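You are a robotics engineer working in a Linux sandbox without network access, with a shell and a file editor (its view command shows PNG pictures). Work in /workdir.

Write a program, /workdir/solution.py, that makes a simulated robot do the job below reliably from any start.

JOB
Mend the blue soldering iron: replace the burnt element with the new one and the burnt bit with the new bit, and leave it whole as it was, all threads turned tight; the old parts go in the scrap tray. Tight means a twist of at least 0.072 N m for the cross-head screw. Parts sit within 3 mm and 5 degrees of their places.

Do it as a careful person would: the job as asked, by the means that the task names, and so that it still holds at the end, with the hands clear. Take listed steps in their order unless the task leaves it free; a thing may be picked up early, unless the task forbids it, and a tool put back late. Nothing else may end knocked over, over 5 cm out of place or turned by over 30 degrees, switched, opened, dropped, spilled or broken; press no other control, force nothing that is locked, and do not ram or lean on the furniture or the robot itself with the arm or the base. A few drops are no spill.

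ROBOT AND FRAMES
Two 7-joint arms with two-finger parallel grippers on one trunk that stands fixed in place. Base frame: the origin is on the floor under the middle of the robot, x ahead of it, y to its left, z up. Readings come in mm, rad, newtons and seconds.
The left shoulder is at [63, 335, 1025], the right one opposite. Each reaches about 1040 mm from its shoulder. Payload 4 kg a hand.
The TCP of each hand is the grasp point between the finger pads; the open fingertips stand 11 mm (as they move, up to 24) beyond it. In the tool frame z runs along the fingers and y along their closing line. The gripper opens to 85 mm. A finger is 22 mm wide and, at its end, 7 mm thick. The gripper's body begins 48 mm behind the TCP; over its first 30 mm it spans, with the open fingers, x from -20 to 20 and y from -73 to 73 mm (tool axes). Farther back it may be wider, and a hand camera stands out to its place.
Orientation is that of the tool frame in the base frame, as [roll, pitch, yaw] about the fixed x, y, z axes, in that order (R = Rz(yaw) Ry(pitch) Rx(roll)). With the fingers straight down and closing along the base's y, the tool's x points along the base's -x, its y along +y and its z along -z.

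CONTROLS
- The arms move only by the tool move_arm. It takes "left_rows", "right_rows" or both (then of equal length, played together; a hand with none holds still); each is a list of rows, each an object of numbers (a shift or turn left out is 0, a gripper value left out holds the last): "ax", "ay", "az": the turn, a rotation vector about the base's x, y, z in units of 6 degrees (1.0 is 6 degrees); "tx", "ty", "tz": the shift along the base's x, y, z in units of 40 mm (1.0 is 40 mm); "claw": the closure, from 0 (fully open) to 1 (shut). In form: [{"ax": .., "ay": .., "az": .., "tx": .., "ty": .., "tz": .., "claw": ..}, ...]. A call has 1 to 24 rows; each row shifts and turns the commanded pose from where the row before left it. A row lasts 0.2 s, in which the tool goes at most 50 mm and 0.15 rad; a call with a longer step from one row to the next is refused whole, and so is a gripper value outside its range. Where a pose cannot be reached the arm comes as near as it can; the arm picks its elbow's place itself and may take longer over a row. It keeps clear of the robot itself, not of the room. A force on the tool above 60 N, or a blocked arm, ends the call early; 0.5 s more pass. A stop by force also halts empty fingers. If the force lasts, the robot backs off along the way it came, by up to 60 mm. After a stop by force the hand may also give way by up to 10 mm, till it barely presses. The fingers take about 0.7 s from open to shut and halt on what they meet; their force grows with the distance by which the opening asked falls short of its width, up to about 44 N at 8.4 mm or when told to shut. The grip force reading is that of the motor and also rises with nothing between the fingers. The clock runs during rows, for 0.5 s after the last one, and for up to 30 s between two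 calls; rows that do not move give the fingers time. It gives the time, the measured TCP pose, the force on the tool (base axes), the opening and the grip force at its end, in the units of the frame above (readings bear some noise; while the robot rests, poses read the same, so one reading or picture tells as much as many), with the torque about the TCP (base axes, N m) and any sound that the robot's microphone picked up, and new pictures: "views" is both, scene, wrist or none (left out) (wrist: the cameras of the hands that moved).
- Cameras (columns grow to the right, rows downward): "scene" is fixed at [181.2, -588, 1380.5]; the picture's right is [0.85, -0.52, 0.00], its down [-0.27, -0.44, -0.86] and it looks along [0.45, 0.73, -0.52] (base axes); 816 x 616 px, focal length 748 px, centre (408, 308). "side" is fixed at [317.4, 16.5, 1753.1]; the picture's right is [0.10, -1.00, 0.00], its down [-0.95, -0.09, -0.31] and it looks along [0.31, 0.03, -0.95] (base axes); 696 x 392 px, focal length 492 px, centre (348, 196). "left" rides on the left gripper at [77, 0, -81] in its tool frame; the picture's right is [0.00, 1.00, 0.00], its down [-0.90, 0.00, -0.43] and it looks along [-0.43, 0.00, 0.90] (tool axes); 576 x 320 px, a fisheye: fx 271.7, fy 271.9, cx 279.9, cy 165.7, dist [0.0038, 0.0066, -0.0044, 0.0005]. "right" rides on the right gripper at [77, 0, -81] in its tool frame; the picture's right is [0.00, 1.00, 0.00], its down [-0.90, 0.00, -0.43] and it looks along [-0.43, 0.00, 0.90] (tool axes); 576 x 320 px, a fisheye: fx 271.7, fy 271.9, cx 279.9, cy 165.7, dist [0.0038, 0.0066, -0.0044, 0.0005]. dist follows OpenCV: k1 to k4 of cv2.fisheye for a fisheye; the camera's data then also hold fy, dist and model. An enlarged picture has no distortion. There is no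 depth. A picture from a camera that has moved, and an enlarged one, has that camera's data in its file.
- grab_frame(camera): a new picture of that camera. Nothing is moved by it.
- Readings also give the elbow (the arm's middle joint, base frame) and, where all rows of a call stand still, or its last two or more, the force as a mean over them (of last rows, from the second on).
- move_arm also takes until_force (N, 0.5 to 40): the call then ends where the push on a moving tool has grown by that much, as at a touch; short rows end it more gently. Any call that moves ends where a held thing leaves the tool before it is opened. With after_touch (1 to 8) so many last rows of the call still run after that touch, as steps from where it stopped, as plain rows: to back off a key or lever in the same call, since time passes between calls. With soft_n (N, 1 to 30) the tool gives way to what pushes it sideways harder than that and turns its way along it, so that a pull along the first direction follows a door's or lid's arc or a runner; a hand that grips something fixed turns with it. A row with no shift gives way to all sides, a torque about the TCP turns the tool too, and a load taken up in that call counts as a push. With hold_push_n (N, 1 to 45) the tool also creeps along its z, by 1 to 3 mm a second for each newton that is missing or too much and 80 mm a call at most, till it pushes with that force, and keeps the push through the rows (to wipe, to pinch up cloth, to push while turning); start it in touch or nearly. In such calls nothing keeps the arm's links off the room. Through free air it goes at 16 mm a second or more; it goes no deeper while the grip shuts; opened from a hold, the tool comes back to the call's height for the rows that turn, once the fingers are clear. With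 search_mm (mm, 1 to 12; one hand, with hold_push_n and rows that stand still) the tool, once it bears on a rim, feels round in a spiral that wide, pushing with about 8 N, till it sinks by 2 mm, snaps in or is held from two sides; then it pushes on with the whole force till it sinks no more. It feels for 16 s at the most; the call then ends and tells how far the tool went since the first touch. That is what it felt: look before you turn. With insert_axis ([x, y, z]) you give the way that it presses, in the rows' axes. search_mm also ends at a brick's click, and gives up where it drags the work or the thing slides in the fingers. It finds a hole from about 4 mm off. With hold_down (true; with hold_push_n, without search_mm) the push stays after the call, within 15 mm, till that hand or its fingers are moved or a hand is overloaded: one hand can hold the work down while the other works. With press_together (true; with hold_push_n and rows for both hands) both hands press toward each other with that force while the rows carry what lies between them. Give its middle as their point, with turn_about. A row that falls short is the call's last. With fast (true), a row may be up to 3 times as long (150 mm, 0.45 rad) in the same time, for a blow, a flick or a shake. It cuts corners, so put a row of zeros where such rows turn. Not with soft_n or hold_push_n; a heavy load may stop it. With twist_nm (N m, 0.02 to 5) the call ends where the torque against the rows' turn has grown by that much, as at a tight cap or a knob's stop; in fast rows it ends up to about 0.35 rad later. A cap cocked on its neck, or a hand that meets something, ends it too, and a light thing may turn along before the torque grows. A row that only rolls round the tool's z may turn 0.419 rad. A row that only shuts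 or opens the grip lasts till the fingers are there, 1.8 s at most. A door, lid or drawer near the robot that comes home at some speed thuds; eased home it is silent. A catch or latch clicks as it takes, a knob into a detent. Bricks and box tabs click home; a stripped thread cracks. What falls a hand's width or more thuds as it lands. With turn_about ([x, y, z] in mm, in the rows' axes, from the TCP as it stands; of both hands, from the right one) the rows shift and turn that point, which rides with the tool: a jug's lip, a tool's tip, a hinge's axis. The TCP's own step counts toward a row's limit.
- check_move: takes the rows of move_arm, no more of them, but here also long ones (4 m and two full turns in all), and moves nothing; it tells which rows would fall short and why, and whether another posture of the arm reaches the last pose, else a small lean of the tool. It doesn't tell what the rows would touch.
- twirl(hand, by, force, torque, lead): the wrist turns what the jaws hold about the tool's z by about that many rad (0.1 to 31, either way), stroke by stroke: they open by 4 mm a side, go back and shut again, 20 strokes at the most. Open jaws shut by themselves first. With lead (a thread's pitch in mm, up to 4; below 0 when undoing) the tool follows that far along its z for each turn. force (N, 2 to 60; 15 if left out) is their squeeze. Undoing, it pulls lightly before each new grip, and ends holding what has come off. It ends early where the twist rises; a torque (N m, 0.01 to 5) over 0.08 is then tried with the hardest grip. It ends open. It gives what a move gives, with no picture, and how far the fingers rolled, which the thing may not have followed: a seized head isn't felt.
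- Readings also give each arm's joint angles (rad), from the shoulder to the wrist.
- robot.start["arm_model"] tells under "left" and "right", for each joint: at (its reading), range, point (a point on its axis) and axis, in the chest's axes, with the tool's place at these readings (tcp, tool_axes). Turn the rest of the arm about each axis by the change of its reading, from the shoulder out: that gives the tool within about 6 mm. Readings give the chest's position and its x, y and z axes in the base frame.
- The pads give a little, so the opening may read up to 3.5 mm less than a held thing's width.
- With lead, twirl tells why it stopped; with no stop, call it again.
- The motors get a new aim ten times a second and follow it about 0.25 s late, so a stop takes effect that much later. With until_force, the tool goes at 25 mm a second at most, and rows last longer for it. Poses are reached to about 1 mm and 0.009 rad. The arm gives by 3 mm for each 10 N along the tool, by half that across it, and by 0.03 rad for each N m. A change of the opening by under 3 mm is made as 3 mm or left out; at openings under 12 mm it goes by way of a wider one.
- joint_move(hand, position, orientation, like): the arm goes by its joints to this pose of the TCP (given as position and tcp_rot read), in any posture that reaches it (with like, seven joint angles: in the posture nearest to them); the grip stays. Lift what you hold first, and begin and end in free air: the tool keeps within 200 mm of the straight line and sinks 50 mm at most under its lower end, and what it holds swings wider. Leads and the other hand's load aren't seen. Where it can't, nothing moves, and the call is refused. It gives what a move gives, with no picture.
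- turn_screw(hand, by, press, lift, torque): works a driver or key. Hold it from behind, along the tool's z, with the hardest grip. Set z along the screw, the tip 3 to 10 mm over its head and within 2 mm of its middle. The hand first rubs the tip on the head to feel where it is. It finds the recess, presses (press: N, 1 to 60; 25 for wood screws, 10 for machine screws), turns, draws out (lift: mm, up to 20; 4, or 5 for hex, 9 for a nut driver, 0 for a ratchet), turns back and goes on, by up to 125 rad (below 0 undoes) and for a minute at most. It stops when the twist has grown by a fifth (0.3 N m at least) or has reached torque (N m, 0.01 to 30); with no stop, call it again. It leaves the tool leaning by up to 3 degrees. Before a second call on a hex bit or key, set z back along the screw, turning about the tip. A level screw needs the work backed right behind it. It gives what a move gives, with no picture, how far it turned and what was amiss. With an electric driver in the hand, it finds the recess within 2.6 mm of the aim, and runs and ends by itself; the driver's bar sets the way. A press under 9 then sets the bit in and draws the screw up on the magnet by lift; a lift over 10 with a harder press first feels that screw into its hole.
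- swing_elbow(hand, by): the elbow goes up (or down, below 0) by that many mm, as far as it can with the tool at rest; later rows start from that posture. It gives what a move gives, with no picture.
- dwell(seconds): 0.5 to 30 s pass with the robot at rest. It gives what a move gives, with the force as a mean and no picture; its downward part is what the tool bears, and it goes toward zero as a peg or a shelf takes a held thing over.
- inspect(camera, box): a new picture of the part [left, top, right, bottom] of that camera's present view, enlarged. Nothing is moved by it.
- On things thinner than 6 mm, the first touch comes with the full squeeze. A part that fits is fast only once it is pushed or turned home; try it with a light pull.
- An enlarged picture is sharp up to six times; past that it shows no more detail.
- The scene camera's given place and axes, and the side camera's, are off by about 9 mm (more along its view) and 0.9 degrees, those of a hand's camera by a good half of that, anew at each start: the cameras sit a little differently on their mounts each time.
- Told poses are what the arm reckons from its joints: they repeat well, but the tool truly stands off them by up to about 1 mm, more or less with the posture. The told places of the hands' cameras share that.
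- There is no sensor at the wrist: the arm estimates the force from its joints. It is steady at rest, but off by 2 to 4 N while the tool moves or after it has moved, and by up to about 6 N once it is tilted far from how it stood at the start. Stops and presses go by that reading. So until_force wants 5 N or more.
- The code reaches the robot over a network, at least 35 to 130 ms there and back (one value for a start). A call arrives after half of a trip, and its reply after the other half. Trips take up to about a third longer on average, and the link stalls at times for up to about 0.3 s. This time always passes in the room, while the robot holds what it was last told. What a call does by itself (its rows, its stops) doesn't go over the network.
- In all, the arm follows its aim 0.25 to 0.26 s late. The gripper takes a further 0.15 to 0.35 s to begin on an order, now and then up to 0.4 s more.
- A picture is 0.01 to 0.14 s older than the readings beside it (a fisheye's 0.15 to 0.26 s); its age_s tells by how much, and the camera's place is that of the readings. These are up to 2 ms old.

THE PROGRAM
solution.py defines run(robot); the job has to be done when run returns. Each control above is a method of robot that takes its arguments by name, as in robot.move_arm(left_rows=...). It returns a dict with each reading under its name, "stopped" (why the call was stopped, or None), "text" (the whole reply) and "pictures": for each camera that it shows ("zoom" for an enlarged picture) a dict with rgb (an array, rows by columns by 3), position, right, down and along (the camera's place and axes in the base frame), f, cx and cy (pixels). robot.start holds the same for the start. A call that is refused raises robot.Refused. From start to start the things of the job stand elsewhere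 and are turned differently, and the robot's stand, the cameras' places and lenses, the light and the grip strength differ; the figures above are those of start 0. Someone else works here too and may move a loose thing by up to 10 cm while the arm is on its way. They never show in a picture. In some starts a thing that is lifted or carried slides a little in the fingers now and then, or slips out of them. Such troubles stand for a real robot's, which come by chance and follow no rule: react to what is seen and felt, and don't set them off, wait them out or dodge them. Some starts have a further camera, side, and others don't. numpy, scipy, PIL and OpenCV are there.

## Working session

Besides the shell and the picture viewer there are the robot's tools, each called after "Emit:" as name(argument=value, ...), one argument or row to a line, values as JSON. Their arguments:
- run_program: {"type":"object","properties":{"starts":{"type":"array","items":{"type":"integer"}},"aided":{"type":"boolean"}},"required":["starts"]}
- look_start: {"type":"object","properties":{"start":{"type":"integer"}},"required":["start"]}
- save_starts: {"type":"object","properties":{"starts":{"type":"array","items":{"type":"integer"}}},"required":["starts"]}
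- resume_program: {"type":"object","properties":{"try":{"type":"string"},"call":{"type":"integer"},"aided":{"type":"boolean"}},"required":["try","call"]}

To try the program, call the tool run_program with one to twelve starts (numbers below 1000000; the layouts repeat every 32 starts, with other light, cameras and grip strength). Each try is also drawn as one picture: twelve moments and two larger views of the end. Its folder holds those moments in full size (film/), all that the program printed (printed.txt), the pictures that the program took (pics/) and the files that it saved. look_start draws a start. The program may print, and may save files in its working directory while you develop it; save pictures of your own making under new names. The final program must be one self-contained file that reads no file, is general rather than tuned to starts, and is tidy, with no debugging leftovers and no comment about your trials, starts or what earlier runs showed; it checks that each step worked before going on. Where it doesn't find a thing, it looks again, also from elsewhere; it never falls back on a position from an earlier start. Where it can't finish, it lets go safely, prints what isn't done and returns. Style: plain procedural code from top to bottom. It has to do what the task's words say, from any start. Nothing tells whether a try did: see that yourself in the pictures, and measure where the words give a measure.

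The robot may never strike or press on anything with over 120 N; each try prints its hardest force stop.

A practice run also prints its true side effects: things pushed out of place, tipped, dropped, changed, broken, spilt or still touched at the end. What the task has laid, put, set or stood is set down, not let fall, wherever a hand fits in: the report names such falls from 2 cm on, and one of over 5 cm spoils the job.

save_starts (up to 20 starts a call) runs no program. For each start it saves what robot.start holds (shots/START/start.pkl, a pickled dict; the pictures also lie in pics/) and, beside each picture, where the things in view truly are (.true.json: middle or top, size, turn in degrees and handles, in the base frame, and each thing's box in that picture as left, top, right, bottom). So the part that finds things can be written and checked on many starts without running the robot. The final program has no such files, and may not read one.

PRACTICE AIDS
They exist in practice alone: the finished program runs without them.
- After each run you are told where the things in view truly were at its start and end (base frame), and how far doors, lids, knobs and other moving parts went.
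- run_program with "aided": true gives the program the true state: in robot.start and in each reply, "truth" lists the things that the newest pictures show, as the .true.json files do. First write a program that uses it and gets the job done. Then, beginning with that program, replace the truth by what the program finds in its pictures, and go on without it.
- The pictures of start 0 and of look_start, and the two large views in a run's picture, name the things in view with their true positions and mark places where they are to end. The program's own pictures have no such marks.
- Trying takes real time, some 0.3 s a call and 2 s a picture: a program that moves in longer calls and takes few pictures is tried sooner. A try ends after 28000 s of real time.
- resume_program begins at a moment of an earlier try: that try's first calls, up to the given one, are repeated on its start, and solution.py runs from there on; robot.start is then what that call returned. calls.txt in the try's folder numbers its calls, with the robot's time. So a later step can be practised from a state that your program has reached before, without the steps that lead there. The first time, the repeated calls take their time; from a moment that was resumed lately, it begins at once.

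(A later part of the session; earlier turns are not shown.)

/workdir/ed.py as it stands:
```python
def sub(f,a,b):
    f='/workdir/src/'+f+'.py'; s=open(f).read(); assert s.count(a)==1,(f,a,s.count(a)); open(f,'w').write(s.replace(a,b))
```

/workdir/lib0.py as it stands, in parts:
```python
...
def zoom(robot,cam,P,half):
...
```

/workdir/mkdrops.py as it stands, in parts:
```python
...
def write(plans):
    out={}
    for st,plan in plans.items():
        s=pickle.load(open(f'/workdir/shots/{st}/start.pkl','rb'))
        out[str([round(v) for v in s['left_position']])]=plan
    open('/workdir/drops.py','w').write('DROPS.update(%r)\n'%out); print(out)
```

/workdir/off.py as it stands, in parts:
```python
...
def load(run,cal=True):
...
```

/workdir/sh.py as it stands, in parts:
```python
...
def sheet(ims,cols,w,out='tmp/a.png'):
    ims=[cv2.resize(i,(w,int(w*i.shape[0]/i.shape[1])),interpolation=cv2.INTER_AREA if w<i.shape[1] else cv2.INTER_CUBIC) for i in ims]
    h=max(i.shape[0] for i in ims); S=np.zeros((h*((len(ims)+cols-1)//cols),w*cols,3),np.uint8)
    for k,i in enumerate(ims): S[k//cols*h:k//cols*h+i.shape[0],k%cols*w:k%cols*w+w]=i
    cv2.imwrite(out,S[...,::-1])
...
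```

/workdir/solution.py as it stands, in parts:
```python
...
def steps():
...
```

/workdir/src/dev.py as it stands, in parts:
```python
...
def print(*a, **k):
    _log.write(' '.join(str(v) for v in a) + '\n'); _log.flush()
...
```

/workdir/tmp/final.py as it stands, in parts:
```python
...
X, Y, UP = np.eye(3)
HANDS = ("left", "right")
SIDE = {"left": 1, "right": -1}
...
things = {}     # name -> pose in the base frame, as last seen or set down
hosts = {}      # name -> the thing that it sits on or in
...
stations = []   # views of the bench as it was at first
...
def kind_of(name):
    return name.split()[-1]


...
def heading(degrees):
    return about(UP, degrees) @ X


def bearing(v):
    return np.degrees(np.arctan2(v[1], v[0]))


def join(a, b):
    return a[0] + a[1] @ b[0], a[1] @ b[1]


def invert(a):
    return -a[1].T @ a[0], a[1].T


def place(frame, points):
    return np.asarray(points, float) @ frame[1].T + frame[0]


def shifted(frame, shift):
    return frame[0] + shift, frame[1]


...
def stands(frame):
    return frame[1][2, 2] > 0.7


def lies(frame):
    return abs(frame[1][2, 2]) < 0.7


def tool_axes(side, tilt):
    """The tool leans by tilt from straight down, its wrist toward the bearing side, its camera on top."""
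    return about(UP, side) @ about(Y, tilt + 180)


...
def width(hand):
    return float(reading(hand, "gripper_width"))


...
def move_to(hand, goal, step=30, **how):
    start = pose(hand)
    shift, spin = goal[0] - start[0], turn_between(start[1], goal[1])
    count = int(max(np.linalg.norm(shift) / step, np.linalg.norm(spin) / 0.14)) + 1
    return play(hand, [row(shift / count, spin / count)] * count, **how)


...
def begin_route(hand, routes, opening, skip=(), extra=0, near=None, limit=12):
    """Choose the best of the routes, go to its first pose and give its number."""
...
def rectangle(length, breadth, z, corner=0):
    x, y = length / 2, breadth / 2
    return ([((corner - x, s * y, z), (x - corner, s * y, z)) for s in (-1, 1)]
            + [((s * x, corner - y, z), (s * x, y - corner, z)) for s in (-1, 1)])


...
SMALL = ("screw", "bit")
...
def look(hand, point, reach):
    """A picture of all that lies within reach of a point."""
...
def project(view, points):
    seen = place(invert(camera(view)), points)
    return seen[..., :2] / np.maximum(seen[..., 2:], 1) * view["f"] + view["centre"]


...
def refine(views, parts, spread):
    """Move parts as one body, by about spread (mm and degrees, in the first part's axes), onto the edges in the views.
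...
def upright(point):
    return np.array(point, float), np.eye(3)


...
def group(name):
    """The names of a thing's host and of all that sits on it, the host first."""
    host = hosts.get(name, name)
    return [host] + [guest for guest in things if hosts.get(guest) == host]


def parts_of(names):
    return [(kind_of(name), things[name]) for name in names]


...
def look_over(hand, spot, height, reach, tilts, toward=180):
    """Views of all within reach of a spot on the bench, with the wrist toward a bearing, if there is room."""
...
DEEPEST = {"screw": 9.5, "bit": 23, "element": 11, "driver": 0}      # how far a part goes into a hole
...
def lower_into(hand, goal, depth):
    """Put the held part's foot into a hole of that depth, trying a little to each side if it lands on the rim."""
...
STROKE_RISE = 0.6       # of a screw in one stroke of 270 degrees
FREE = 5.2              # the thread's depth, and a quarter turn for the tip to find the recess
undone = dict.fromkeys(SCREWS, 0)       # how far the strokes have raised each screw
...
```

```bash
cd /workdir && cp tmp/final.py tmp/before.py && python - <<'E'
from ed import sub
sub('p1','''        balls += [(x, s * half * share, tip - 2, 0) for x in (-11, 11) for share in (0.2, 0.5, 0.75)]      # between the fingers
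''','''        balls += [(x, s * half * share, tip - 2, 0) for x in (-11, 11) for share in (0.2, 0.5, 0.75)]
''')
sub('p1','"""Balls that cover the hand and the forearm: their middles and radii."""','"""Balls that cover the hand, the gap between its fingers and the forearm: their middles and radii."""')
sub('p1','''spin] for roll, pitch in ((0, 1), (0, -0.6), (1.5, 1), (-1.5, 1))
                      for spin in (-2, 0, 2)]''','''spin]
                      for roll, pitch in ((0, 1), (0, -0.6), (1.5, 1), (-1.5, 1)) for spin in (-2, 0, 2)]''')
sub('p1','''        knots = np.linspace(*ends, count) + scatter * dice.normal(size=(count, 7)) * np.r_[0.3, [1] * (count - 2), 0.3][:, None]
''','''        knots = (np.linspace(*ends, count)
                 + scatter * dice.normal(size=(count, 7)) * np.r_[0.3, [1] * (count - 2), 0.3][:, None])
''')
sub('p1','''state = {"vain hunts": 0, "dice": np.random.default_rng(0)}     # also the robot, its last reading, the bench's height
''','''# Besides these, state holds the robot, its last reading, its arms' models, the cameras' mounts and the bench's height.
state = {"vain hunts": 0, "dice": np.random.default_rng(0)}
''')
sub('p2','''"wood": (0.25, 0.45, 0.2), "orange": (0.42, 0.35, 0.2),
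           "blue"''','''"wood": (0.25, 0.45, 0.2),
           "orange": (0.42, 0.35, 0.2), "blue"''')
sub('p2','''# profile: the round wall as (z, radius); rims: circles as (x, y, z, radius); details: rims for a close fit; edges: lines;
# spot: a point near its middle; size: how far it reaches from there; grain: the size of its telling features;
# rests: ways to rest on the bench as (tilt, height of the spot, colour of the spot).''','''# profile: the round wall as (z, radius); rims: circles as (x, y, z, radius); details: rims for a close fit;
# edges: lines; spot: a point near its middle; size: how far it reaches from there; grain: the size of its telling
# features; rests: ways to rest on the bench as (tilt, height of the spot, colour of the spot).''')
sub('p2','''(19, 4.5)], "rims": [(0, 0, 19, 3.7)''','''(19, 4.5)],
              "rims": [(0, 0, 19, 3.7)''')
sub('p2','''"grain": 2.5, "rests"''','''"grain": 2.5,
            "rests"''')
sub('p2','''"grain": 4.5, "rests"''','''"grain": 4.5,
                "rests"''')
sub('p2','''(79, 12.4), (85, 12), (94.5, 13.1),
                           (97.5, 12.7), (100.5, 11.5), (103.1, 8), (104, 3), (188.5, 3), (188.5, 2.55), (200.5, 2.55), (204, 0.9)],''','''(79, 12.4), (85, 12),
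                           (94.5, 13.1), (97.5, 12.7), (100.5, 11.5), (103.1, 8), (104, 3), (188.5, 3), (188.5, 2.55),
                           (200.5, 2.55), (204, 0.9)],''')
sub('p2','''rectangle(160, 120, 25, 10), "spot"''','''rectangle(160, 120, 25, 10),
             "spot"''')
sub('p2','''for y in (-2.5, 2.5)] + [''','''for y in (-2.5, 2.5)]
            + [''')
sub('p2','''(0, 0, 90), 11, 9)] + [''','''(0, 0, 90), 11, 9)]
    + [''')
sub('p3','''"opening": width(hand), "box": box,
            "rgb": picture["rgb"], "f": picture["f"], "centre"''','''"opening": width(hand),
            "box": box, "rgb": picture["rgb"], "f": picture["f"],
            "centre"''')
sub('p4','''(11.6, half + 9, tip - 1)), ((-11.6, half + 8, tip - 39), (11.6, half + 17, tip - 7)),
                      ((-21, half + 1, -90), (21, 76, tip - 39)), ((-38''','''(11.6, half + 9, tip - 1)),
                      ((-11.6, half + 8, tip - 39), (11.6, half + 17, tip - 7)),
                      ((-21, half + 1, -90), (21, 76, tip - 39)),
                      ((-38''')
sub('p4','''        view[blur] = np.dstack([(gx * gx - gy * gy).sum(2), 2 * (gx * gy).sum(2)]) / ((gx * gx + gy * gy).sum(2, keepdims=True) + 0.5)''',
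'''        view[blur] = (np.dstack([(gx * gx - gy * gy).sum(2), 2 * (gx * gy).sum(2)])
                      / ((gx * gx + gy * gy).sum(2, keepdims=True) + 0.5))''')
sub('p4','''for kind, frame in others if all(''','''for kind, frame in others
              if all(''')
sub('p4','''            shares.append(1 / (np.linalg.norm(pixels[:, None] - pixels, axis=2) < 0.8 * zoom).sum(1))      # lines that overlap count once''',
'''            # Lines that overlap count once.
            shares.append(1 / (np.linalg.norm(pixels[:, None] - pixels, axis=2) < 0.8 * zoom).sum(1))''')
sub('p4','''np.diag(spread ** -2), rates.T''','''np.diag(spread ** -2),
                                   rates.T''')
sub('p4','''0.6 * slack * view["f"] / np.linalg''','''0.6 * slack * view["f"]
                             / np.linalg''')
sub('p4','''positions[some] + axes[some] @ offset, axes[some] @ turned, spacing)''','''positions[some] + axes[some] @ offset,
                                             axes[some] @ turned, spacing)''')
sub('p4','''axis=1).mean()), project(view, points))''','''axis=1).mean()),
                     project(view, points))''')
sub('p4','''state["bench"] + rise) for rise in''','''state["bench"] + rise)
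                       for rise in''')
sub('p4','''(earlier > 5).all(2) & (earlier <''','''(earlier > 5).all(2)
            & (earlier <''')
sub('p4','''    """Find parts, the first of which rests on the bench within reach (x, y) of middle; gives its pose and the fit's quality.

    Other known things of the same shape are passed over. With a clue, the part has to lie where that shows something new.
''','''    """Find parts, the first of which rests on the bench within reach (x, y) of middle; gives what refine gives.

    Other known things of the same shape are passed over. With a clue, the part has to lie where that shows a change.
''')
sub('p4','''        grid[(np.abs(place(invert(things[name]), grid)[..., :2] - offset) < half).all(2), 2] += top * (kind != "element" or top < 10)''',
'''        on_top = (np.abs(place(invert(things[name]), grid)[..., :2] - offset) < half).all(2)
        grid[on_top, 2] += top * (kind != "element" or top < 10)''')
sub('p4','''            score[np.linalg.norm(positions - guess[0], axis=1) + 30 * np.linalg.norm(axes - guess[1], axis=(1, 2)) < 5 * grain] = -1e9''',
'''            apart = np.linalg.norm(positions - guess[0], axis=1) + 30 * np.linalg.norm(axes - guess[1], axis=(1, 2))
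            score[apart < 5 * grain] = -1e9''')
sub('p4','''            spread = (2, grain / 1.5, 5, notch / 2, 4, 0) if tilt else (grain / 1.5, grain / 1.5, 2, 0, 0, 15 if "profile" in shape else 3)''',
'''            spread = ((2, grain / 1.5, 5, notch / 2, 4, 0) if tilt
                      else (grain / 1.5, grain / 1.5, 2, 0, 0, 15 if "profile" in shape else 3))''')
sub('p6','''        begin_route(hand, [[(np.array([x, y * SIDE[hand], z], float), tool_axes(side * SIDE[hand] + askew, tilt))]], width(hand))''',
'''        tool = np.array([x, y * SIDE[hand], z], float), tool_axes(side * SIDE[hand] + askew, tilt)
        begin_route(hand, [[tool]], width(hand))''')
sub('p6','''        parts = [(kind_of(name), upright((0, 0, 0)))] + [(kind_of(guest), seat) for guest, seat in guests.get(name, {}).items()]''',
'''        parts = [(kind_of(name), upright((0, 0, 0)))]
        parts += [(kind_of(guest), seat) for guest, seat in guests.get(name, {}).items()]''')
sub('p6','''"""Take views of the bench and of the iron's stand from closer by; a dropped part is found by what changes in them."""''',
'''"""Take closer views of the bench and of the iron's stand; a dropped part is found by what changes in them."""''')
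sub('p6','''        for side in (70, 145):
            stations.extend(look_over(hand, things["iron"][0][:2] + 35 * heading(side * SIDE[hand])[:2], 200, 250, [55], side * SIDE[hand]))''',
'''        for side in (70 * SIDE[hand], 145 * SIDE[hand]):
            stations.extend(look_over(hand, things["iron"][0][:2] + 35 * heading(side)[:2], 200, 250, [55], side))''')
sub('p6','''height + rise)] for aside, rise''','''height + rise)]
                  for aside, rise''')
sub('p6','''"""Look closely at all that is new on the bench, last at the scrap, and where the thing was; gives what search gives."""''',
'''"""Search all that is new on the bench, last the scrap and the place where the thing was; gives each finding."""''')
sub('p6','''        views = next((views for other, size, views in passed if (np''','''        views = next((views for other, size, views in passed
                      if (np''')
sub('p6','''170 if kind in SMALL else 270, reach.max()''','''170 if kind in SMALL else 270,
                              reach.max()''')
sub('p7','''        spins = range(0, 360, 60 if kind == "element" else 6) if stands(goal) else [bearing(UP @ goal[1]) - bearing(-grasp[1][2])]''',
'''        spins = (range(0, 360, 60 if kind == "element" else 6) if stands(goal)
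                 else [bearing(UP @ goal[1]) - bearing(-grasp[1][2])])''')
sub('p7','''"""The cost, hand and grip that do best for taking the thing and setting it at one of the goals, and the posture there."""''',
'''"""The cost, hand and grip that do best for taking the thing to one of the goals, and the posture there."""''')
sub('p7','''"""A grip with the pads' lowest corner: the tool's pose and the spot in its frame; side counts from a lying part's axis."""''',
'''"""A grip with the pads' lowest corner: the tool's pose and the spot in its frame.

    For a lying part, side counts from its axis.
    """''')
sub('p7','''[0].clip(0, 12) for each in HANDS], 0)''','''[0].clip(0, 12)
                      for each in HANDS], 0)''')
sub('p7','''        loose = name not in hosts
        if cost > 15 and hosts.get(name) != "iron" or loose and (misses % 4 == 3 or kind == "screw" and not lies(things[name])):''',
'''        awkward = name not in hosts and (misses % 4 == 3 or kind == "screw" and not lies(things[name]))
        if awkward or cost > 15 and hosts.get(name) != "iron":''')
sub('p7','''            done = not move_to(hand, shifted(tool, (DEEPEST[kind] + 14) * UP), until_force=10) and lower_into(hand, goal, depth)''',
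'''            stopped = move_to(hand, shifted(tool, (DEEPEST[kind] + 14) * UP), until_force=10)
            done = not stopped and lower_into(hand, goal, depth)''')
sub('p8','''"""Bring the driver's tip over a screw and measure both from several sides; gives where the right hand sees the iron."""''',
'''"""Bring the driver's tip over a screw and measure both from all sides; gives where the right hand sees the iron."""''')
sub('p8','''    seen, quality = refine([look("right", things["iron"][0] + 10 * UP, 48)], parts_of(group("iron")), (2, 2, 2, 0, 0, 0.3))''',
'''    view = look("right", things["iron"][0] + 10 * UP, 48)
    seen, quality = refine([view], parts_of(group("iron")), (2, 2, 2, 0, 0, 0.3))''')
sub('p8','''# set the driver straight in the fingers, with the screw as the pivot''','''# straighten the driver in the fingers, against the screw''')
sub('p8','''            guard = {"twist_nm": 0.5} if undone[name] + STROKE_RISE > FREE else {}      # a free screw can jam on the tip
''','''            # A screw that has come free can jam on the tip.
            guard = {"twist_nm": 0.5} if undone[name] + STROKE_RISE > FREE else {}
''')
sub('p9','''arms=robot.start["arm_model"], bench=745.0, mounts''','''arms=robot.start["arm_model"], bench=745.0,
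                 mounts''')
E
cat src/p[1-9].py > tmp/final.py; grep -n '.\{121,\}' tmp/final.py; python - <<'E'
import ast,difflib
a,b=[ast.unparse(ast.parse(open('/workdir/tmp/%s.py'%n).read())).split('\n') for n in ('before','final')]
print('\n'.join(l[:230] for l in difflib.unified_diff(a,b,n=0,lineterm='') if not l.startswith('@@') and '"""' not in l))
E
cat t_kin.py | head -30; sed -n 1,30p runs/034_start3/printed.txt
```

```text
--- 
+++ 
-
-    Other known things of the same shape are passed over. With a clue, the part has to lie where that shows something new.
+
+    Other known things of the same shape are passed over. With a clue, the part has to lie where that shows a change.
-        grid[(np.abs(place(invert(things[name]), grid)[..., :2] - offset) < half).all(2), 2] += top * (kind != 'element' or top < 10)
+        on_top = (np.abs(place(invert(things[name]), grid)[..., :2] - offset) < half).all(2)
+        grid[on_top, 2] += top * (kind != 'element' or top < 10)
-            score[np.linalg.norm(positions - guess[0], axis=1) + 30 * np.linalg.norm(axes - guess[1], axis=(1, 2)) < 5 * grain] = -1000000000.0
+            apart = np.linalg.norm(positions - guess[0], axis=1) + 30 * np.linalg.norm(axes - guess[1], axis=(1, 2))
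+            score[apart < 5 * grain] = -1000000000.0
-        begin_route(hand, [[(np.array([x, y * SIDE[hand], z], float), tool_axes(side * SIDE[hand] + askew, tilt))]], width(hand))
+        tool = (np.array([x, y * SIDE[hand], z], float), tool_axes(side * SIDE[hand] + askew, tilt))
+        begin_route(hand, [[tool]], width(hand))
-        parts = [(kind_of(name), upright((0, 0, 0)))] + [(kind_of(guest), seat) for guest, seat in guests.get(name, {}).items()]
+        parts = [(kind_of(name), upright((0, 0, 0)))]
+        parts += [(kind_of(guest), seat) for guest, seat in guests.get(name, {}).items()]
-        for side in (70, 145):
-            stations.extend(look_over(hand, things['iron'][0][:2] + 35 * heading(side * SIDE[hand])[:2], 200, 250, [55], side * SIDE[hand]))
+        for side in (70 * SIDE[hand], 145 * SIDE[hand]):
+            stations.extend(look_over(hand, things['iron'][0][:2] + 35 * heading(side)[:2], 200, 250, [55], side))
+
+    For a lying part, side counts from its axis.
-        loose = name not in hosts
-        if cost > 15 and hosts.get(name) != 'iron' or (loose and (misses % 4 == 3 or (kind == 'screw' and (not lies(things[name]))))):
+        awkward = name not in hosts and (misses % 4 == 3 or (kind == 'screw' and (not lies(things[name]))))
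+        if awkward or (cost > 15 and hosts.get(name) != 'iron'):
-            done = not move_to(hand, shifted(tool, (DEEPEST[kind] + 14) * UP), until_force=10) and lower_into(hand, goal, depth)
+            stopped = move_to(hand, shifted(tool, (DEEPEST[kind] + 14) * UP), until_force=10)
+            done = not stopped and lower_into(hand, goal, depth)
-    seen, quality = refine([look('right', things['iron'][0] + 10 * UP, 48)], parts_of(group('iron')), (2, 2, 2, 0, 0, 0.3))
+    view = look('right', things['iron'][0] + 10 * UP, 48)
+    seen, quality = refine([view], parts_of(group('iron')), (2, 2, 2, 0, 0, 0.3))
import os; os.environ['OMP_NUM_THREADS']=os.environ['OPENBLAS_NUM_THREADS']='1'
exec(open('/workdir/t_all.py').read().split("if __name__")[0]); cv2.setNumThreads(1)
from multiprocessing import Pool
WAY=[]
def setq(h,q):
    at,fa,_,_=chain(h,q[None]); n=state['now']; n[h+'_joint angles']=q; n[h+'_position']=at[0]; n[h+'_tcp_rot']=Rotation.from_matrix(fa[0]).as_euler('xyz')
def joint_step(h,q):
    if h in held: WAY.append(chain(h,np.linspace(reading(h,'joint angles'),q,12))[0]); state['dq']+=np.abs(q-reading(h,'joint angles')).max()
    setq(h,q); return True
def play(h,rows,**k):
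    p,R=pose(h); q=reading(h,'joint angles')[None]
    for r in rows:
        p=p+40*np.array([r[a] for a in('tx','ty','tz')]); R=turn(np.radians(6)*np.array([r[a] for a in('ax','ay','az')]))@R
        q=solve_joints(h,q,p[None],R[None],3)[0]
    setq(h,q[0])
def set_fingers(h,o): state['now'][h+'_gripper_width']=max(o,THICKNESS[kind_of(state['name'])])
def confirm(*a): return True
def see_grasp(*a,**k): return True
def lower_into(h,goal,d): move_to(h,join(goal,invert(held[h][1]))); return True
def job(st):
    setup(st); homes.clear(); out=[]
    for h in HANDS: setq(h,reading(h,'joint angles'))
    for title,f,a in steps():
        if f is take_out: f,a=carry,(a[0],'rack',[upright((a[1],0,12.5))],9.5)
        if f is not carry or a[0] not in things or a[1] not in things: continue
        state['name']=a[0]; WAY.clear(); state['dq']=0; t=time.time()
        try: carry(*a)
        except Failed as e: out.append((st,title,999,999,999,999,999,0)); held.clear(); continue
        P=np.vstack(WAY); lo=np.minimum(P[[0,-1]].min(0),(470,-400,0)); hi=np.maximum(P[[0,-1]].max(0),(780,400,0))
        out.append((st,title,np.linalg.norm((P-np.clip(P,lo,hi))[:,:2],axis=1).max(),P[:,2].max(),np.linalg.norm(np.diff(P,axis=0),axis=1).sum(),state['dq'],len(WAY),time.time()-t))
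```

```bash
cd /workdir && cat src/p[1-9].py > solution.py && python -c "
import ast;ast.parse(open('solution.py').read());import importlib.util as u;s=u.spec_from_file_location('s','solution.py');m=u.module_from_spec(s);s.loader.exec_module(m);print([t for t,_,_ in m.steps()])" && mkdir -p src_035 && cp src/*.py src_035/ && cp solution.py src_035/solution.py
```

```text
['finding the things', 'scrapping the burnt bit', 'undoing the screws', 'taking out the first screw', 'taking out the second screw', 'taking out the third screw', 'scrapping the burnt element', 'fitting the new element', 'putting in the third screw', 'putting in the second screw', 'putting in the first screw', 'tightening the screws', 'fitting the new bit']
```

Emit:
run_program(
  starts=[1001,1002,1003,1004],
  aided=false,
)

```text
start 1001: the program ran to its end; ended at 2829 s after 1427 calls; force stops 0; side effects: none; picture: runs/035_start1001/film.png
truly, at the start (base frame, mm): new element middle [467.0, 186.0, 789.0], turned 30.0 degrees; new bit middle [585.0, 279.0, 777.0], turned -87.0 degrees; cross-head screw middle [586.0, 51.0, 882.0], turned -90.0 degrees; cross-head screw middle [586.0, 89.0, 882.0], turned -90.0 degrees; cross-head screw middle [553.0, 70.0, 882.0], turned -90.0 degrees; burnt element middle [575.0, 70.0, 918.0], turned -90.0 degrees; burnt bit middle [575.0, 70.0, 977.0], turned -90.0 degrees; iron scrap top [690.0, -332.0, 744.0], turned -110.0 degrees; cross screwdriver middle [479.0, -91.0, 755.0], turned 77.0 degrees; spares block middle [582.0, 324.0, 751.0], turned -87.0 degrees
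truly, at the end (base frame, mm): new element middle [575.0, 70.0, 918.0], turned 31.0 degrees; new bit middle [575.0, 69.0, 977.0], turned -88.0 degrees; cross-head screw middle [586.0, 51.0, 882.0], turned 81.0 degrees; cross-head screw middle [586.0, 89.0, 882.0], turned 68.0 degrees; cross-head screw middle [553.0, 70.0, 882.0], turned 45.0 degrees; burnt element middle [689.0, -345.0, 764.0], turned -151.0 degrees; burnt bit middle [699.0, -305.0, 748.0], turned -111.0 degrees; iron scrap top [692.0, -331.0, 744.0], turned -110.0 degrees; spares block middle [582.0, 324.0, 751.0], turned -87.0 degrees
Trouble in taking out the second screw: the second screw does not come off
Trouble in tightening the screws: the second screw or the driver's tip is not seen
Trouble in tightening the screws: the third screw or the driver's tip is not seen
The iron is mended.

start 1002: the program ran to its end; ended at 3803 s after 1783 calls; force stops 0; side effects: big screw on the floor; picture: runs/035_start1002/film.png
truly, at the start (base frame, mm): new element middle [544.0, 255.0, 789.0], turned -95.0 degrees; new bit middle [669.0, 166.0, 777.0], turned -53.0 degrees; cross-head screw middle [636.0, 39.0, 882.0], turned -90.0 degrees; cross-head screw middle [603.0, 20.0, 882.0], turned -90.0 degrees; burnt element middle [625.0, 20.0, 918.0], turned -90.0 degrees; burnt bit middle [625.0, 20.0, 977.0], turned -90.0 degrees; iron scrap top [650.0, -343.0, 744.0], turned -108.0 degrees
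truly, at the end (base frame, mm): new element middle [626.0, 20.0, 918.0], turned -90.0 degrees; new bit middle [669.0, 166.0, 777.0], turned -53.0 degrees; cross-head screw middle [603.0, 20.0, 882.0], turned -16.0 degrees; cross-head screw middle [636.0, 39.0, 887.0], turned 157.0 degrees; burnt element middle [648.0, -356.0, 764.0], turned 113.0 degrees; burnt bit middle [661.0, -314.0, 748.0], turned -109.0 degrees; iron scrap top [652.0, -341.0, 744.0], turned -108.0 degrees; cross screwdriver middle [461.0, -211.0, 755.0], turned 95.0 degrees
Trouble in tightening the screws: the first screw or the driver's tip is not seen
Trouble in tightening the screws: the first screw or the driver's tip is not seen
Trouble in tightening the screws: the second screw or the driver's tip is not seen
Trouble in tightening the screws: the left hand finds no way to get there
Not done: tightening the screws; fitting the new bit.

start 1003: the program ran to its end; ended at 2992 s after 1241 calls; force stops 0; side effects: big element on the floor; picture: runs/035_start1003/film.png
truly, at the start (base frame, mm): new element middle [475.0, 339.0, 789.0], turned 179.0 degrees; new bit middle [555.0, 137.0, 777.0], turned -97.0 degrees; cross-head screw middle [586.0, 1.0, 882.0], turned -90.0 degrees; cross-head screw middle [586.0, 39.0, 882.0], turned -90.0 degrees; cross-head screw middle [553.0, 20.0, 882.0], turned -90.0 degrees; burnt element middle [575.0, 20.0, 918.0], turned -90.0 degrees; burnt bit middle [575.0, 20.0, 977.0], turned -90.0 degrees; iron scrap top [608.0, -371.0, 744.0], turned -96.0 degrees; cross screwdriver middle [455.0, -132.0, 755.0], turned 79.0 degrees
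truly, at the end (base frame, mm): new element middle [81.0, 179.0, 66.0], turned -99.0 degrees; new bit middle [555.0, 138.0, 777.0], turned -97.0 degrees; cross-head screw middle [695.0, -144.0, 761.0], turned 154.0 degrees; cross-head screw middle [692.0, -173.0, 761.0], turned 166.0 degrees; cross-head screw middle [698.0, -115.0, 761.0], turned 93.0 degrees; burnt element middle [609.0, -357.0, 764.0], turned -137.0 degrees; burnt bit middle [603.0, -401.0, 748.0], turned 84.0 degrees; iron scrap top [608.0, -371.0, 744.0], turned -96.0 degrees; scrap tray middle [608.0, -371.0, 752.0], turned -96.0 degrees
Trouble in fitting the new element: the new element was not found again
Trouble in fitting the new element: the new element was not found again
Trouble in fitting the new element: the new element was not found again
Trouble in fitting the new element: the new element was not found again
Not done: fitting the new element; putting in the third screw; putting in the second screw; putting in the first screw; tightening the screws; fitting the new bit.

start 1004: the program ran to its end; ended at 2216 s after 1118 calls; force stops 0; side effects: none; picture: runs/035_start1004/film.png
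truly, at the start (base frame, mm): new element middle [528.0, 156.0, 789.0], turned 128.0 degrees; new bit middle [654.0, 182.0, 777.0], turned -81.0 degrees; cross-head screw middle [636.0, 89.0, 882.0], turned -90.0 degrees; cross-head screw middle [603.0, 70.0, 882.0], turned -90.0 degrees; burnt element middle [625.0, 70.0, 918.0], turned -90.0 degrees; burnt bit middle [625.0, 70.0, 977.0], turned -90.0 degrees; iron scrap top [690.0, -310.0, 744.0], turned -95.0 degrees
truly, at the end (base frame, mm): new element middle [625.0, 70.0, 918.0], turned 150.0 degrees; new bit middle [625.0, 71.0, 977.0], turned -96.0 degrees; cross-head screw middle [636.0, 51.0, 882.0], turned 93.0 degrees; cross-head screw middle [636.0, 89.0, 882.0], turned 167.0 degrees; cross-head screw middle [603.0, 70.0, 882.0], turned 59.0 degrees; burnt element middle [688.0, -329.0, 764.0], turned -134.0 degrees; burnt bit middle [696.0, -283.0, 748.0], turned -93.0 degrees; iron scrap top [690.0, -310.0, 744.0], turned -95.0 degrees
The iron is mended.
```

```bash
cd /workdir; ls runs/035_start1002 runs/035_start1002/film; ls runs/035_start1002/pics | wc -l; ls runs/035_start1002/pics | head -8; head -5 runs/035_start1002/calls.txt | cut -c1-300; cat runs/035_start1002/printed.txt | cut -c1-200; grep -n "left the tool" runs/035_*/calls.txt | cut -c1-300; cat runs/035_start1002/pics/$(ls runs/035_start1002/pics | grep zoom.json | head -1)
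```

```text
runs/035_start1002:
calls.txt
film
film.png
pics
printed.txt
solution.py

runs/035_start1002/film:
00_0s.png
01_71s.png
02_210s.png
03_334s.png
04_523s.png
05_1008s.png
06_1244s.png
07_1700s.png
08_2095s.png
09_2576s.png
10_3514s.png
11_3803s.png
732
000_left.json
000_left.png
000_right.json
000_right.png
000_scene.json
000_scene.png
000_side.json
000_side.png
1 4.0 s joint_move
2 11.3 s joint_move
3 11.8 s inspect
4 15.0 s joint_move
5 15.4 s inspect
Trouble in tightening the screws: the first screw or the driver's tip is not seen
Trouble in tightening the screws: the first screw or the driver's tip is not seen
Trouble in tightening the screws: the second screw or the driver's tip is not seen
Trouble in tightening the screws: the left hand finds no way to get there
Not done: tightening the screws; fitting the new bit.
{"position": [668.0, 237.3, 1187.2], "right": [-0.1766, -0.9842, -0.0025], "down": [-0.9212, 0.1644, 0.3529], "along": [-0.3469, 0.0647, -0.9357], "f": 368.8, "cx": 287.6, "cy": 301.3, "age_s": 0.238}
```

View /workdir/runs/035_start1003/film.png

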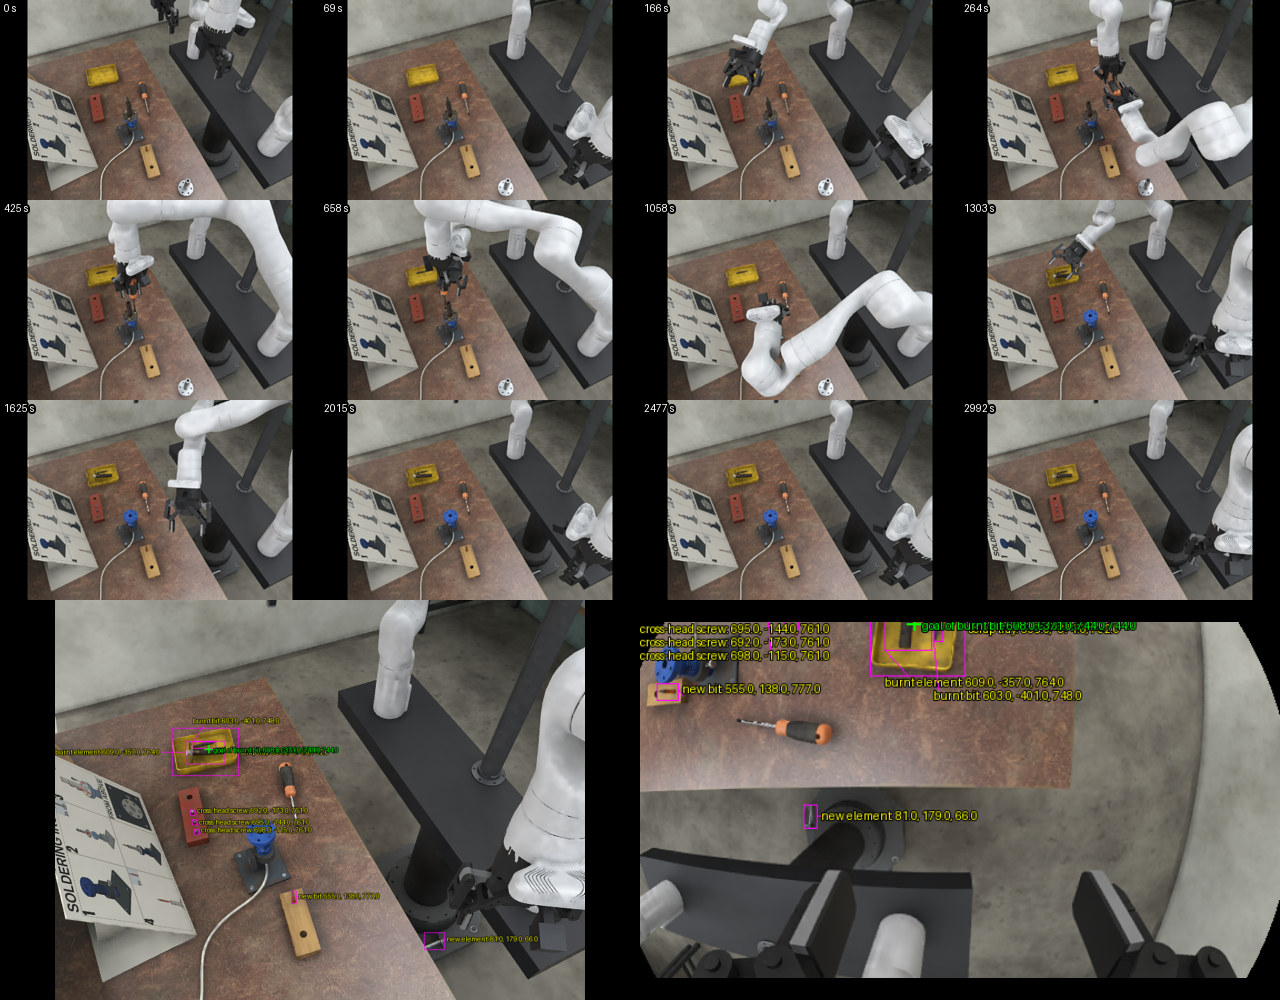

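```bash
cd /workdir && awk '$2>1295 && $2<1400' runs/035_start1003/calls.txt | cut -c1-200 | head -80; ls runs/035_start1003/pics | sed -n '9,14p'; ls runs/035_start1003/pics | tail -3; cat sh.py
```

```text
635 1297.4 s joint_move
636 1300.3 s joint_move
637 1303.1 s joint_move
638 1305.9 s joint_move
639 1309.0 s joint_move
640 1312.1 s joint_move
641 1315.2 s joint_move
642 1318.3 s joint_move
643 1321.4 s joint_move
644 1324.4 s joint_move
645 1327.3 s joint_move
646 1330.3 s joint_move
647 1331.0 s move_arm
648 1331.4 s inspect
649 1334.1 s joint_move
650 1336.3 s joint_move
651 1337.1 s move_arm
652 1337.4 s inspect
653 1341.0 s joint_move
654 1343.2 s joint_move
655 1345.5 s joint_move
656 1347.4 s joint_move
657 1349.5 s joint_move
658 1352.1 s joint_move
659 1354.8 s joint_move
660 1355.5 s move_arm
661 1355.9 s inspect
662 1365.4 s joint_move
663 1368.5 s joint_move
664 1369.3 s move_arm
665 1369.6 s inspect
666 1375.0 s joint_move
667 1379.6 s joint_move
668 1380.0 s inspect
669 1382.7 s joint_move
670 1383.1 s inspect
671 1392.5 s joint_move
672 1395.7 s joint_move
673 1396.4 s move_arm
674 1396.8 s inspect
004_zoom.json
004_zoom.png
006_zoom.json
006_zoom.png
009_zoom.json
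009_zoom.png
997_zoom.png
999_zoom.json
999_zoom.png
import pickle,sys,cv2,numpy as np
def sheet(ims,cols,w,out='tmp/a.png'):
    ims=[cv2.resize(i,(w,int(w*i.shape[0]/i.shape[1])),interpolation=cv2.INTER_AREA if w<i.shape[1] else cv2.INTER_CUBIC) for i in ims]
    h=max(i.shape[0] for i in ims); S=np.zeros((h*((len(ims)+cols-1)//cols),w*cols,3),np.uint8)
    for k,i in enumerate(ims): S[k//cols*h:k//cols*h+i.shape[0],k%cols*w:k%cols*w+w]=i
    cv2.imwrite(out,S[...,::-1])
if __name__=='__main__':
    V=pickle.load(open(sys.argv[1]+'/D.pkl','rb'))['views']
    V=eval('V'+sys.argv[4]) if len(sys.argv)>4 else V; [v.update(rgb=cv2.imdecode(v['rgb'],1)) for v in V if v['rgb'].ndim<3]
    sheet([cv2.putText(v['rgb'].copy(),'%s %s'%(v['n'],v['tag']),(5,25),0,.8,(0,255,0),2) for v in V],int(sys.argv[2]),int(sys.argv[3]))
```

```bash
cd /workdir && awk '$1>=590 && $1<636' runs/035_start1003/calls.txt | cut -c1-200 | awk '{printf "%s | ", $0} END{print ""}'; cat > pv.py <<'E'
# pv.py cols width RUN from to : the program's own pictures between two calls
import sys,glob,os,json,cv2
from sh import sheet
cols,w,run=int(sys.argv[1]),int(sys.argv[2]),sys.argv[3]
P={int(os.path.basename(f).split('_')[0])-1:f for f in glob.glob(f'/workdir/runs/{run}/pics/*zoom.png')}
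a=sys.argv[4:]
ns=[int(x) for x in a[0].split(',')] if ',' in a[0] or len(a)==1 else [n for n in sorted(P) if int(a[0])<=n<=int(a[1])]
ims=[]
for n in ns:
    j=json.load(open(P[n][:-3]+'json')); print(n,j['position'],j['along'],j['f'])
    ims.append(cv2.putText(cv2.imread(P[n])[...,::-1].copy(),str(n),(5,30),0,1,(0,255,0),2))
sheet(ims,cols,w)
E
python pv.py 4 380 035_start1003 590 670
```

```text
590 1176.1 s inspect | 591 1178.5 s move_arm | 592 1178.8 s inspect | 593 1181.2 s move_arm | 594 1181.6 s inspect | 595 1185.0 s joint_move | 596 1188.1 s joint_move | 597 1191.1 s joint_move | 598 1194.1 s joint_move | 599 1197.2 s joint_move | 600 1197.9 s move_arm | 601 1199.5 s move_arm | 602 1199.8 s inspect | 603 1203.4 s joint_move | 604 1203.8 s inspect | 605 1206.2 s joint_move | 606 1206.6 s inspect | 607 1216.3 s joint_move | 608 1219.3 s joint_move | 609 1222.3 s joint_move | 610 1225.2 s joint_move | 611 1225.6 s inspect | 612 1227.8 s joint_move | 613 1228.1 s inspect | 614 1236.4 s joint_move | 615 1238.4 s joint_move | 616 1242.9 s joint_move | 617 1247.1 s joint_move | 618 1248.6 s move_arm | 619 1249.0 s inspect | 620 1251.6 s joint_move | 621 1252.0 s inspect | 622 1261.6 s joint_move | 623 1264.2 s joint_move | 624 1267.5 s joint_move | 625 1270.8 s joint_move | 626 1273.6 s joint_move | 627 1276.4 s joint_move | 628 1279.2 s joint_move | 629 1282.2 s joint_move | 630 1285.2 s joint_move | 631 1289.0 s joint_move | 632 1292.7 s joint_move | 633 1293.4 s move_arm | 634 1293.8 s inspect | 635 1297.4 s joint_move | 
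591 [598.2, -94.0, 1026.9] [-0.1487, 0.6849, -0.7133] 993.5
605 [512.4, -347.1, 917.1] [0.85, -0.0867, -0.5196] 368.3
606 [512.4, -347.1, 917.2] [0.85, -0.0865, -0.5196] 364.3
611 [459.5, -339.4, 880.5] [0.8563, -0.0948, -0.5077] 368.3
617 [473.7, 454.4, 897.4] [-0.0017, -0.6981, -0.7159] 371.9
629 [531.7, 189.3, 1033.5] [0.3798, -0.5923, -0.7106] 1243.9
630 [531.7, 189.3, 1033.4] [0.3796, -0.5921, -0.7109] 373.3
641 [510.1, 115.9, 1021.4] [0.3805, -0.5901, -0.712] 1019.3
643 [503.1, 127.8, 1056.4] [0.3753, -0.5874, -0.717] 1242.6
645 [495.6, 140.2, 1091.9] [0.3751, -0.587, -0.7175] 1478.7
653 [514.5, -184.1, 967.6] [0.0818, 0.4905, -0.8676] 371.4
655 [481.0, -177.8, 1094.4] [-0.0003, -0.003, -1.0] 815.3
657 [505.7, -340.2, 1007.8] [-0.0767, 0.4863, -0.8704] 808.8
662 [528.2, -216.6, 1094.6] [0.0048, -0.0036, -1.0] 890.7
664 [549.8, -395.8, 1007.5] [-0.1653, 0.469, -0.8676] 892.0
```

```bash
cd /workdir && python - <<'E'
s=open('pv.py').read()
s=s.replace("""P={int(os.path.basename(f).split('_')[0])-1:f for f in glob.glob(f'/workdir/runs/{run}/pics/*zoom.png')}""","""F=sorted(glob.glob(f'/workdir/runs/{run}/pics/*zoom.png'),key=lambda f:int(os.path.basename(f).split('_')[0]))
C=[int(l.split()[0]) for l in open(f'/workdir/runs/{run}/calls.txt') if 'inspect' in l]; print(len(F),len(C))
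P=dict(zip(C,F))""")
open('pv.py','w').write(s)
E
python pv.py 4 380 035_start1003 565 625;  awk '$1>=560 && $1<595' runs/035_start1003/calls.txt | cut -c1-200 | awk '{printf "%s | ", $0} END{print ""}'
```

```text
264 264
567 [473.7, 454.4, 897.4] [-0.0017, -0.6981, -0.7159] 371.9
579 [531.7, 189.3, 1033.5] [0.3798, -0.5923, -0.7106] 1243.9
580 [531.7, 189.3, 1033.4] [0.3796, -0.5921, -0.7109] 373.3
590 [510.1, 115.9, 1021.4] [0.3805, -0.5901, -0.712] 1019.3
592 [503.1, 127.8, 1056.4] [0.3753, -0.5874, -0.717] 1242.6
594 [495.6, 140.2, 1091.9] [0.3751, -0.587, -0.7175] 1478.7
602 [514.5, -184.1, 967.6] [0.0818, 0.4905, -0.8676] 371.4
604 [481.0, -177.8, 1094.4] [-0.0003, -0.003, -1.0] 815.3
606 [505.7, -340.2, 1007.8] [-0.0767, 0.4863, -0.8704] 808.8
611 [528.2, -216.6, 1094.6] [0.0048, -0.0036, -1.0] 890.7
613 [549.8, -395.8, 1007.5] [-0.1653, 0.469, -0.8676] 892.0
619 [479.2, 229.5, 1092.9] [-0.0001, -0.0082, -1.0] 644.8
621 [479.2, 64.4, 1006.7] [0.0004, 0.4939, -0.8695] 648.2
560 1126.6 s move_arm | 561 1127.0 s inspect | 562 1131.3 s joint_move | 563 1134.5 s joint_move | 564 1138.8 s move_arm | 565 1141.5 s joint_move | 566 1143.9 s joint_move | 567 1144.2 s inspect | 568 1146.2 s move_arm | 569 1148.0 s move_arm | 570 1148.7 s move_arm | 571 1149.5 s move_arm | 572 1150.6 s move_arm | 573 1152.4 s move_arm | 574 1153.6 s joint_move | 575 1155.4 s joint_move | 576 1157.1 s joint_move | 577 1158.9 s joint_move | 578 1161.0 s joint_move | 579 1161.3 s inspect | 580 1161.8 s inspect | 581 1163.3 s move_arm | 582 1166.7 s move_arm | 583 1167.5 s move_arm | 584 1168.3 s move_arm | 585 1169.0 s move_arm | 586 1171.4 s move_arm | 587 1172.8 s move_arm | 588 1174.3 s move_arm | 589 1175.7 s move_arm | 590 1176.1 s inspect | 591 1178.5 s move_arm | 592 1178.8 s inspect |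 593 1181.2 s move_arm | 594 1181.6 s inspect | 
```

View /workdir/tmp/a.png

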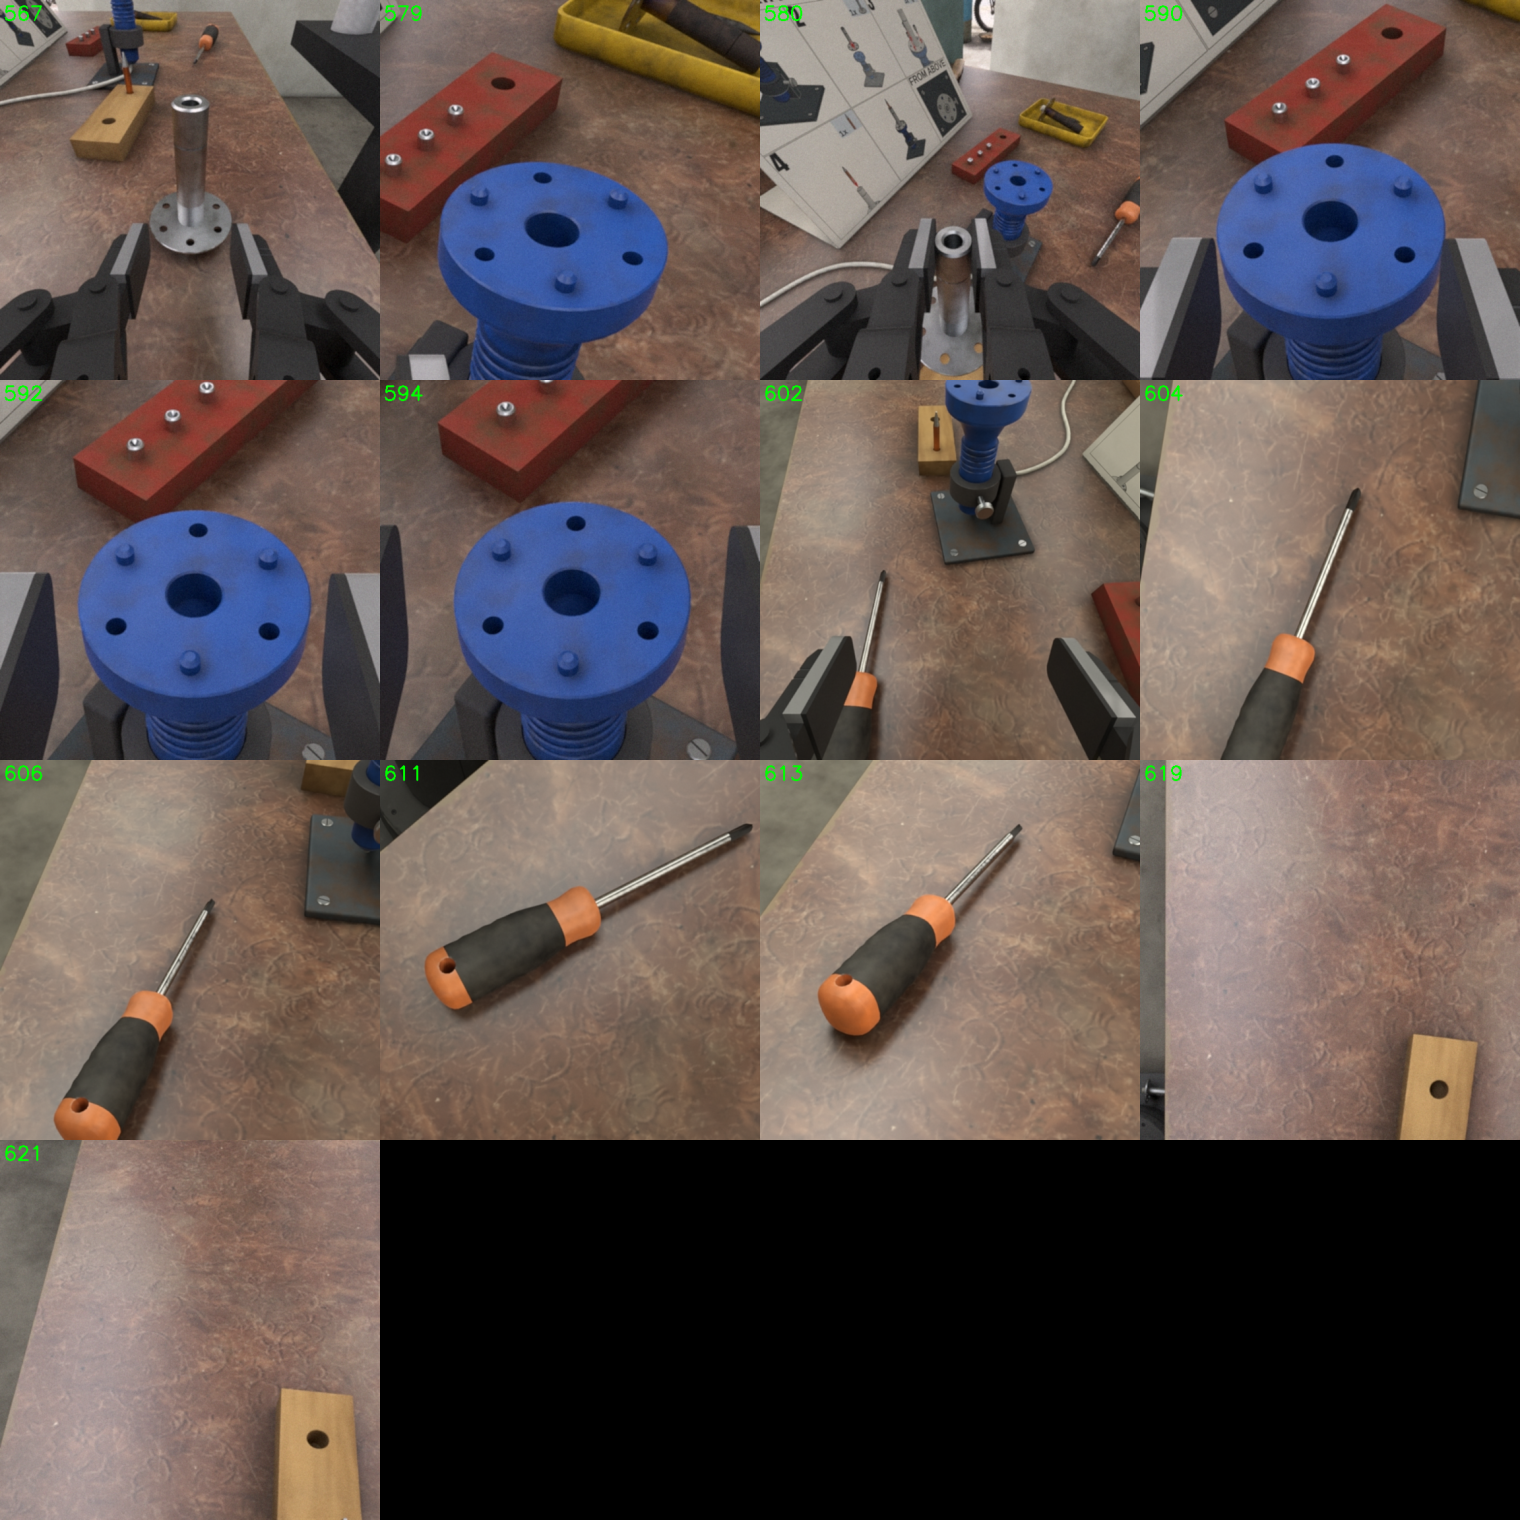

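```bash
cd /workdir && python pv.py 6 250 035_start1004 520 640 | cut -c1-80 | head -40
```

```text
189 189
531 [567.6, -99.5, 899.8] [0.7444, -0.0697, -0.664] 352.8
532 [567.6, -99.6, 899.8] [0.7444, -0.0697, -0.664] 1021.1
541 [582.9, -102.0, 888.9] [0.746, -0.0608, -0.6631] 351.1
549 [636.8, -45.2, 1026.0] [-0.0707, 0.6955, -0.715] 1124.1
561 [590.8, -315.8, 915.4] [0.8532, -0.0736, -0.5165] 358.0
562 [590.9, -315.9, 915.6] [0.8533, -0.0736, -0.5162] 372.4
567 [536.4, -311.4, 876.8] [0.8632, -0.0732, -0.4995] 358.9
573 [583.2, 278.9, 907.1] [-0.3311, -0.7425, -0.5823] 370.0
581 [688.7, 255.1, 1001.0] [-0.0412, -0.8172, -0.5749] 1204.4
582 [688.7, 255.0, 1001.1] [-0.0414, -0.8172, -0.575] 393.4
593 [633.2, 205.0, 1033.5] [-0.045, -0.8103, -0.5843] 1079.2
600 [723.7, -4.1, 907.9] [-0.0704, -0.6452, -0.7608] 372.4
609 [657.6, 217.9, 1044.9] [-0.1369, -0.6338, -0.7613] 1243.9
610 [657.6, 218.0, 1044.9] [-0.1371, -0.6339, -0.7612] 1034.1
619 [661.0, 196.2, 1035.2] [-0.1426, -0.6351, -0.7592] 1105.7
625 [701.2, -190.2, 910.2] [0.0646, 0.6454, -0.7612] 367.6
627 [700.1, -204.0, 946.7] [0.0645, 0.6452, -0.7613] 370.0
635 [656.4, -79.7, 1046.3] [-0.1331, 0.6337, -0.762] 1379.6
636 [656.4, -79.7, 1046.3] [-0.133, 0.6336, -0.7621] 1262.0
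```

```bash
cd /workdir && python - <<'E'
import subprocess,cv2,numpy as np
subprocess.run('python pv.py 2 700 035_start1004 573,582',shell=True); a=cv2.imread('tmp/a.png')
subprocess.run('python pv.py 2 700 035_start1003 567,580',shell=True); b=cv2.imread('tmp/a.png')
cv2.imwrite('tmp/a.png',np.vstack([a,b]))
E
```

```text
189 189
573 [583.2, 278.9, 907.1] [-0.3311, -0.7425, -0.5823] 370.0
582 [688.7, 255.0, 1001.1] [-0.0414, -0.8172, -0.575] 393.4
264 264
567 [473.7, 454.4, 897.4] [-0.0017, -0.6981, -0.7159] 371.9
580 [531.7, 189.3, 1033.4] [0.3796, -0.5921, -0.7109] 373.3
```

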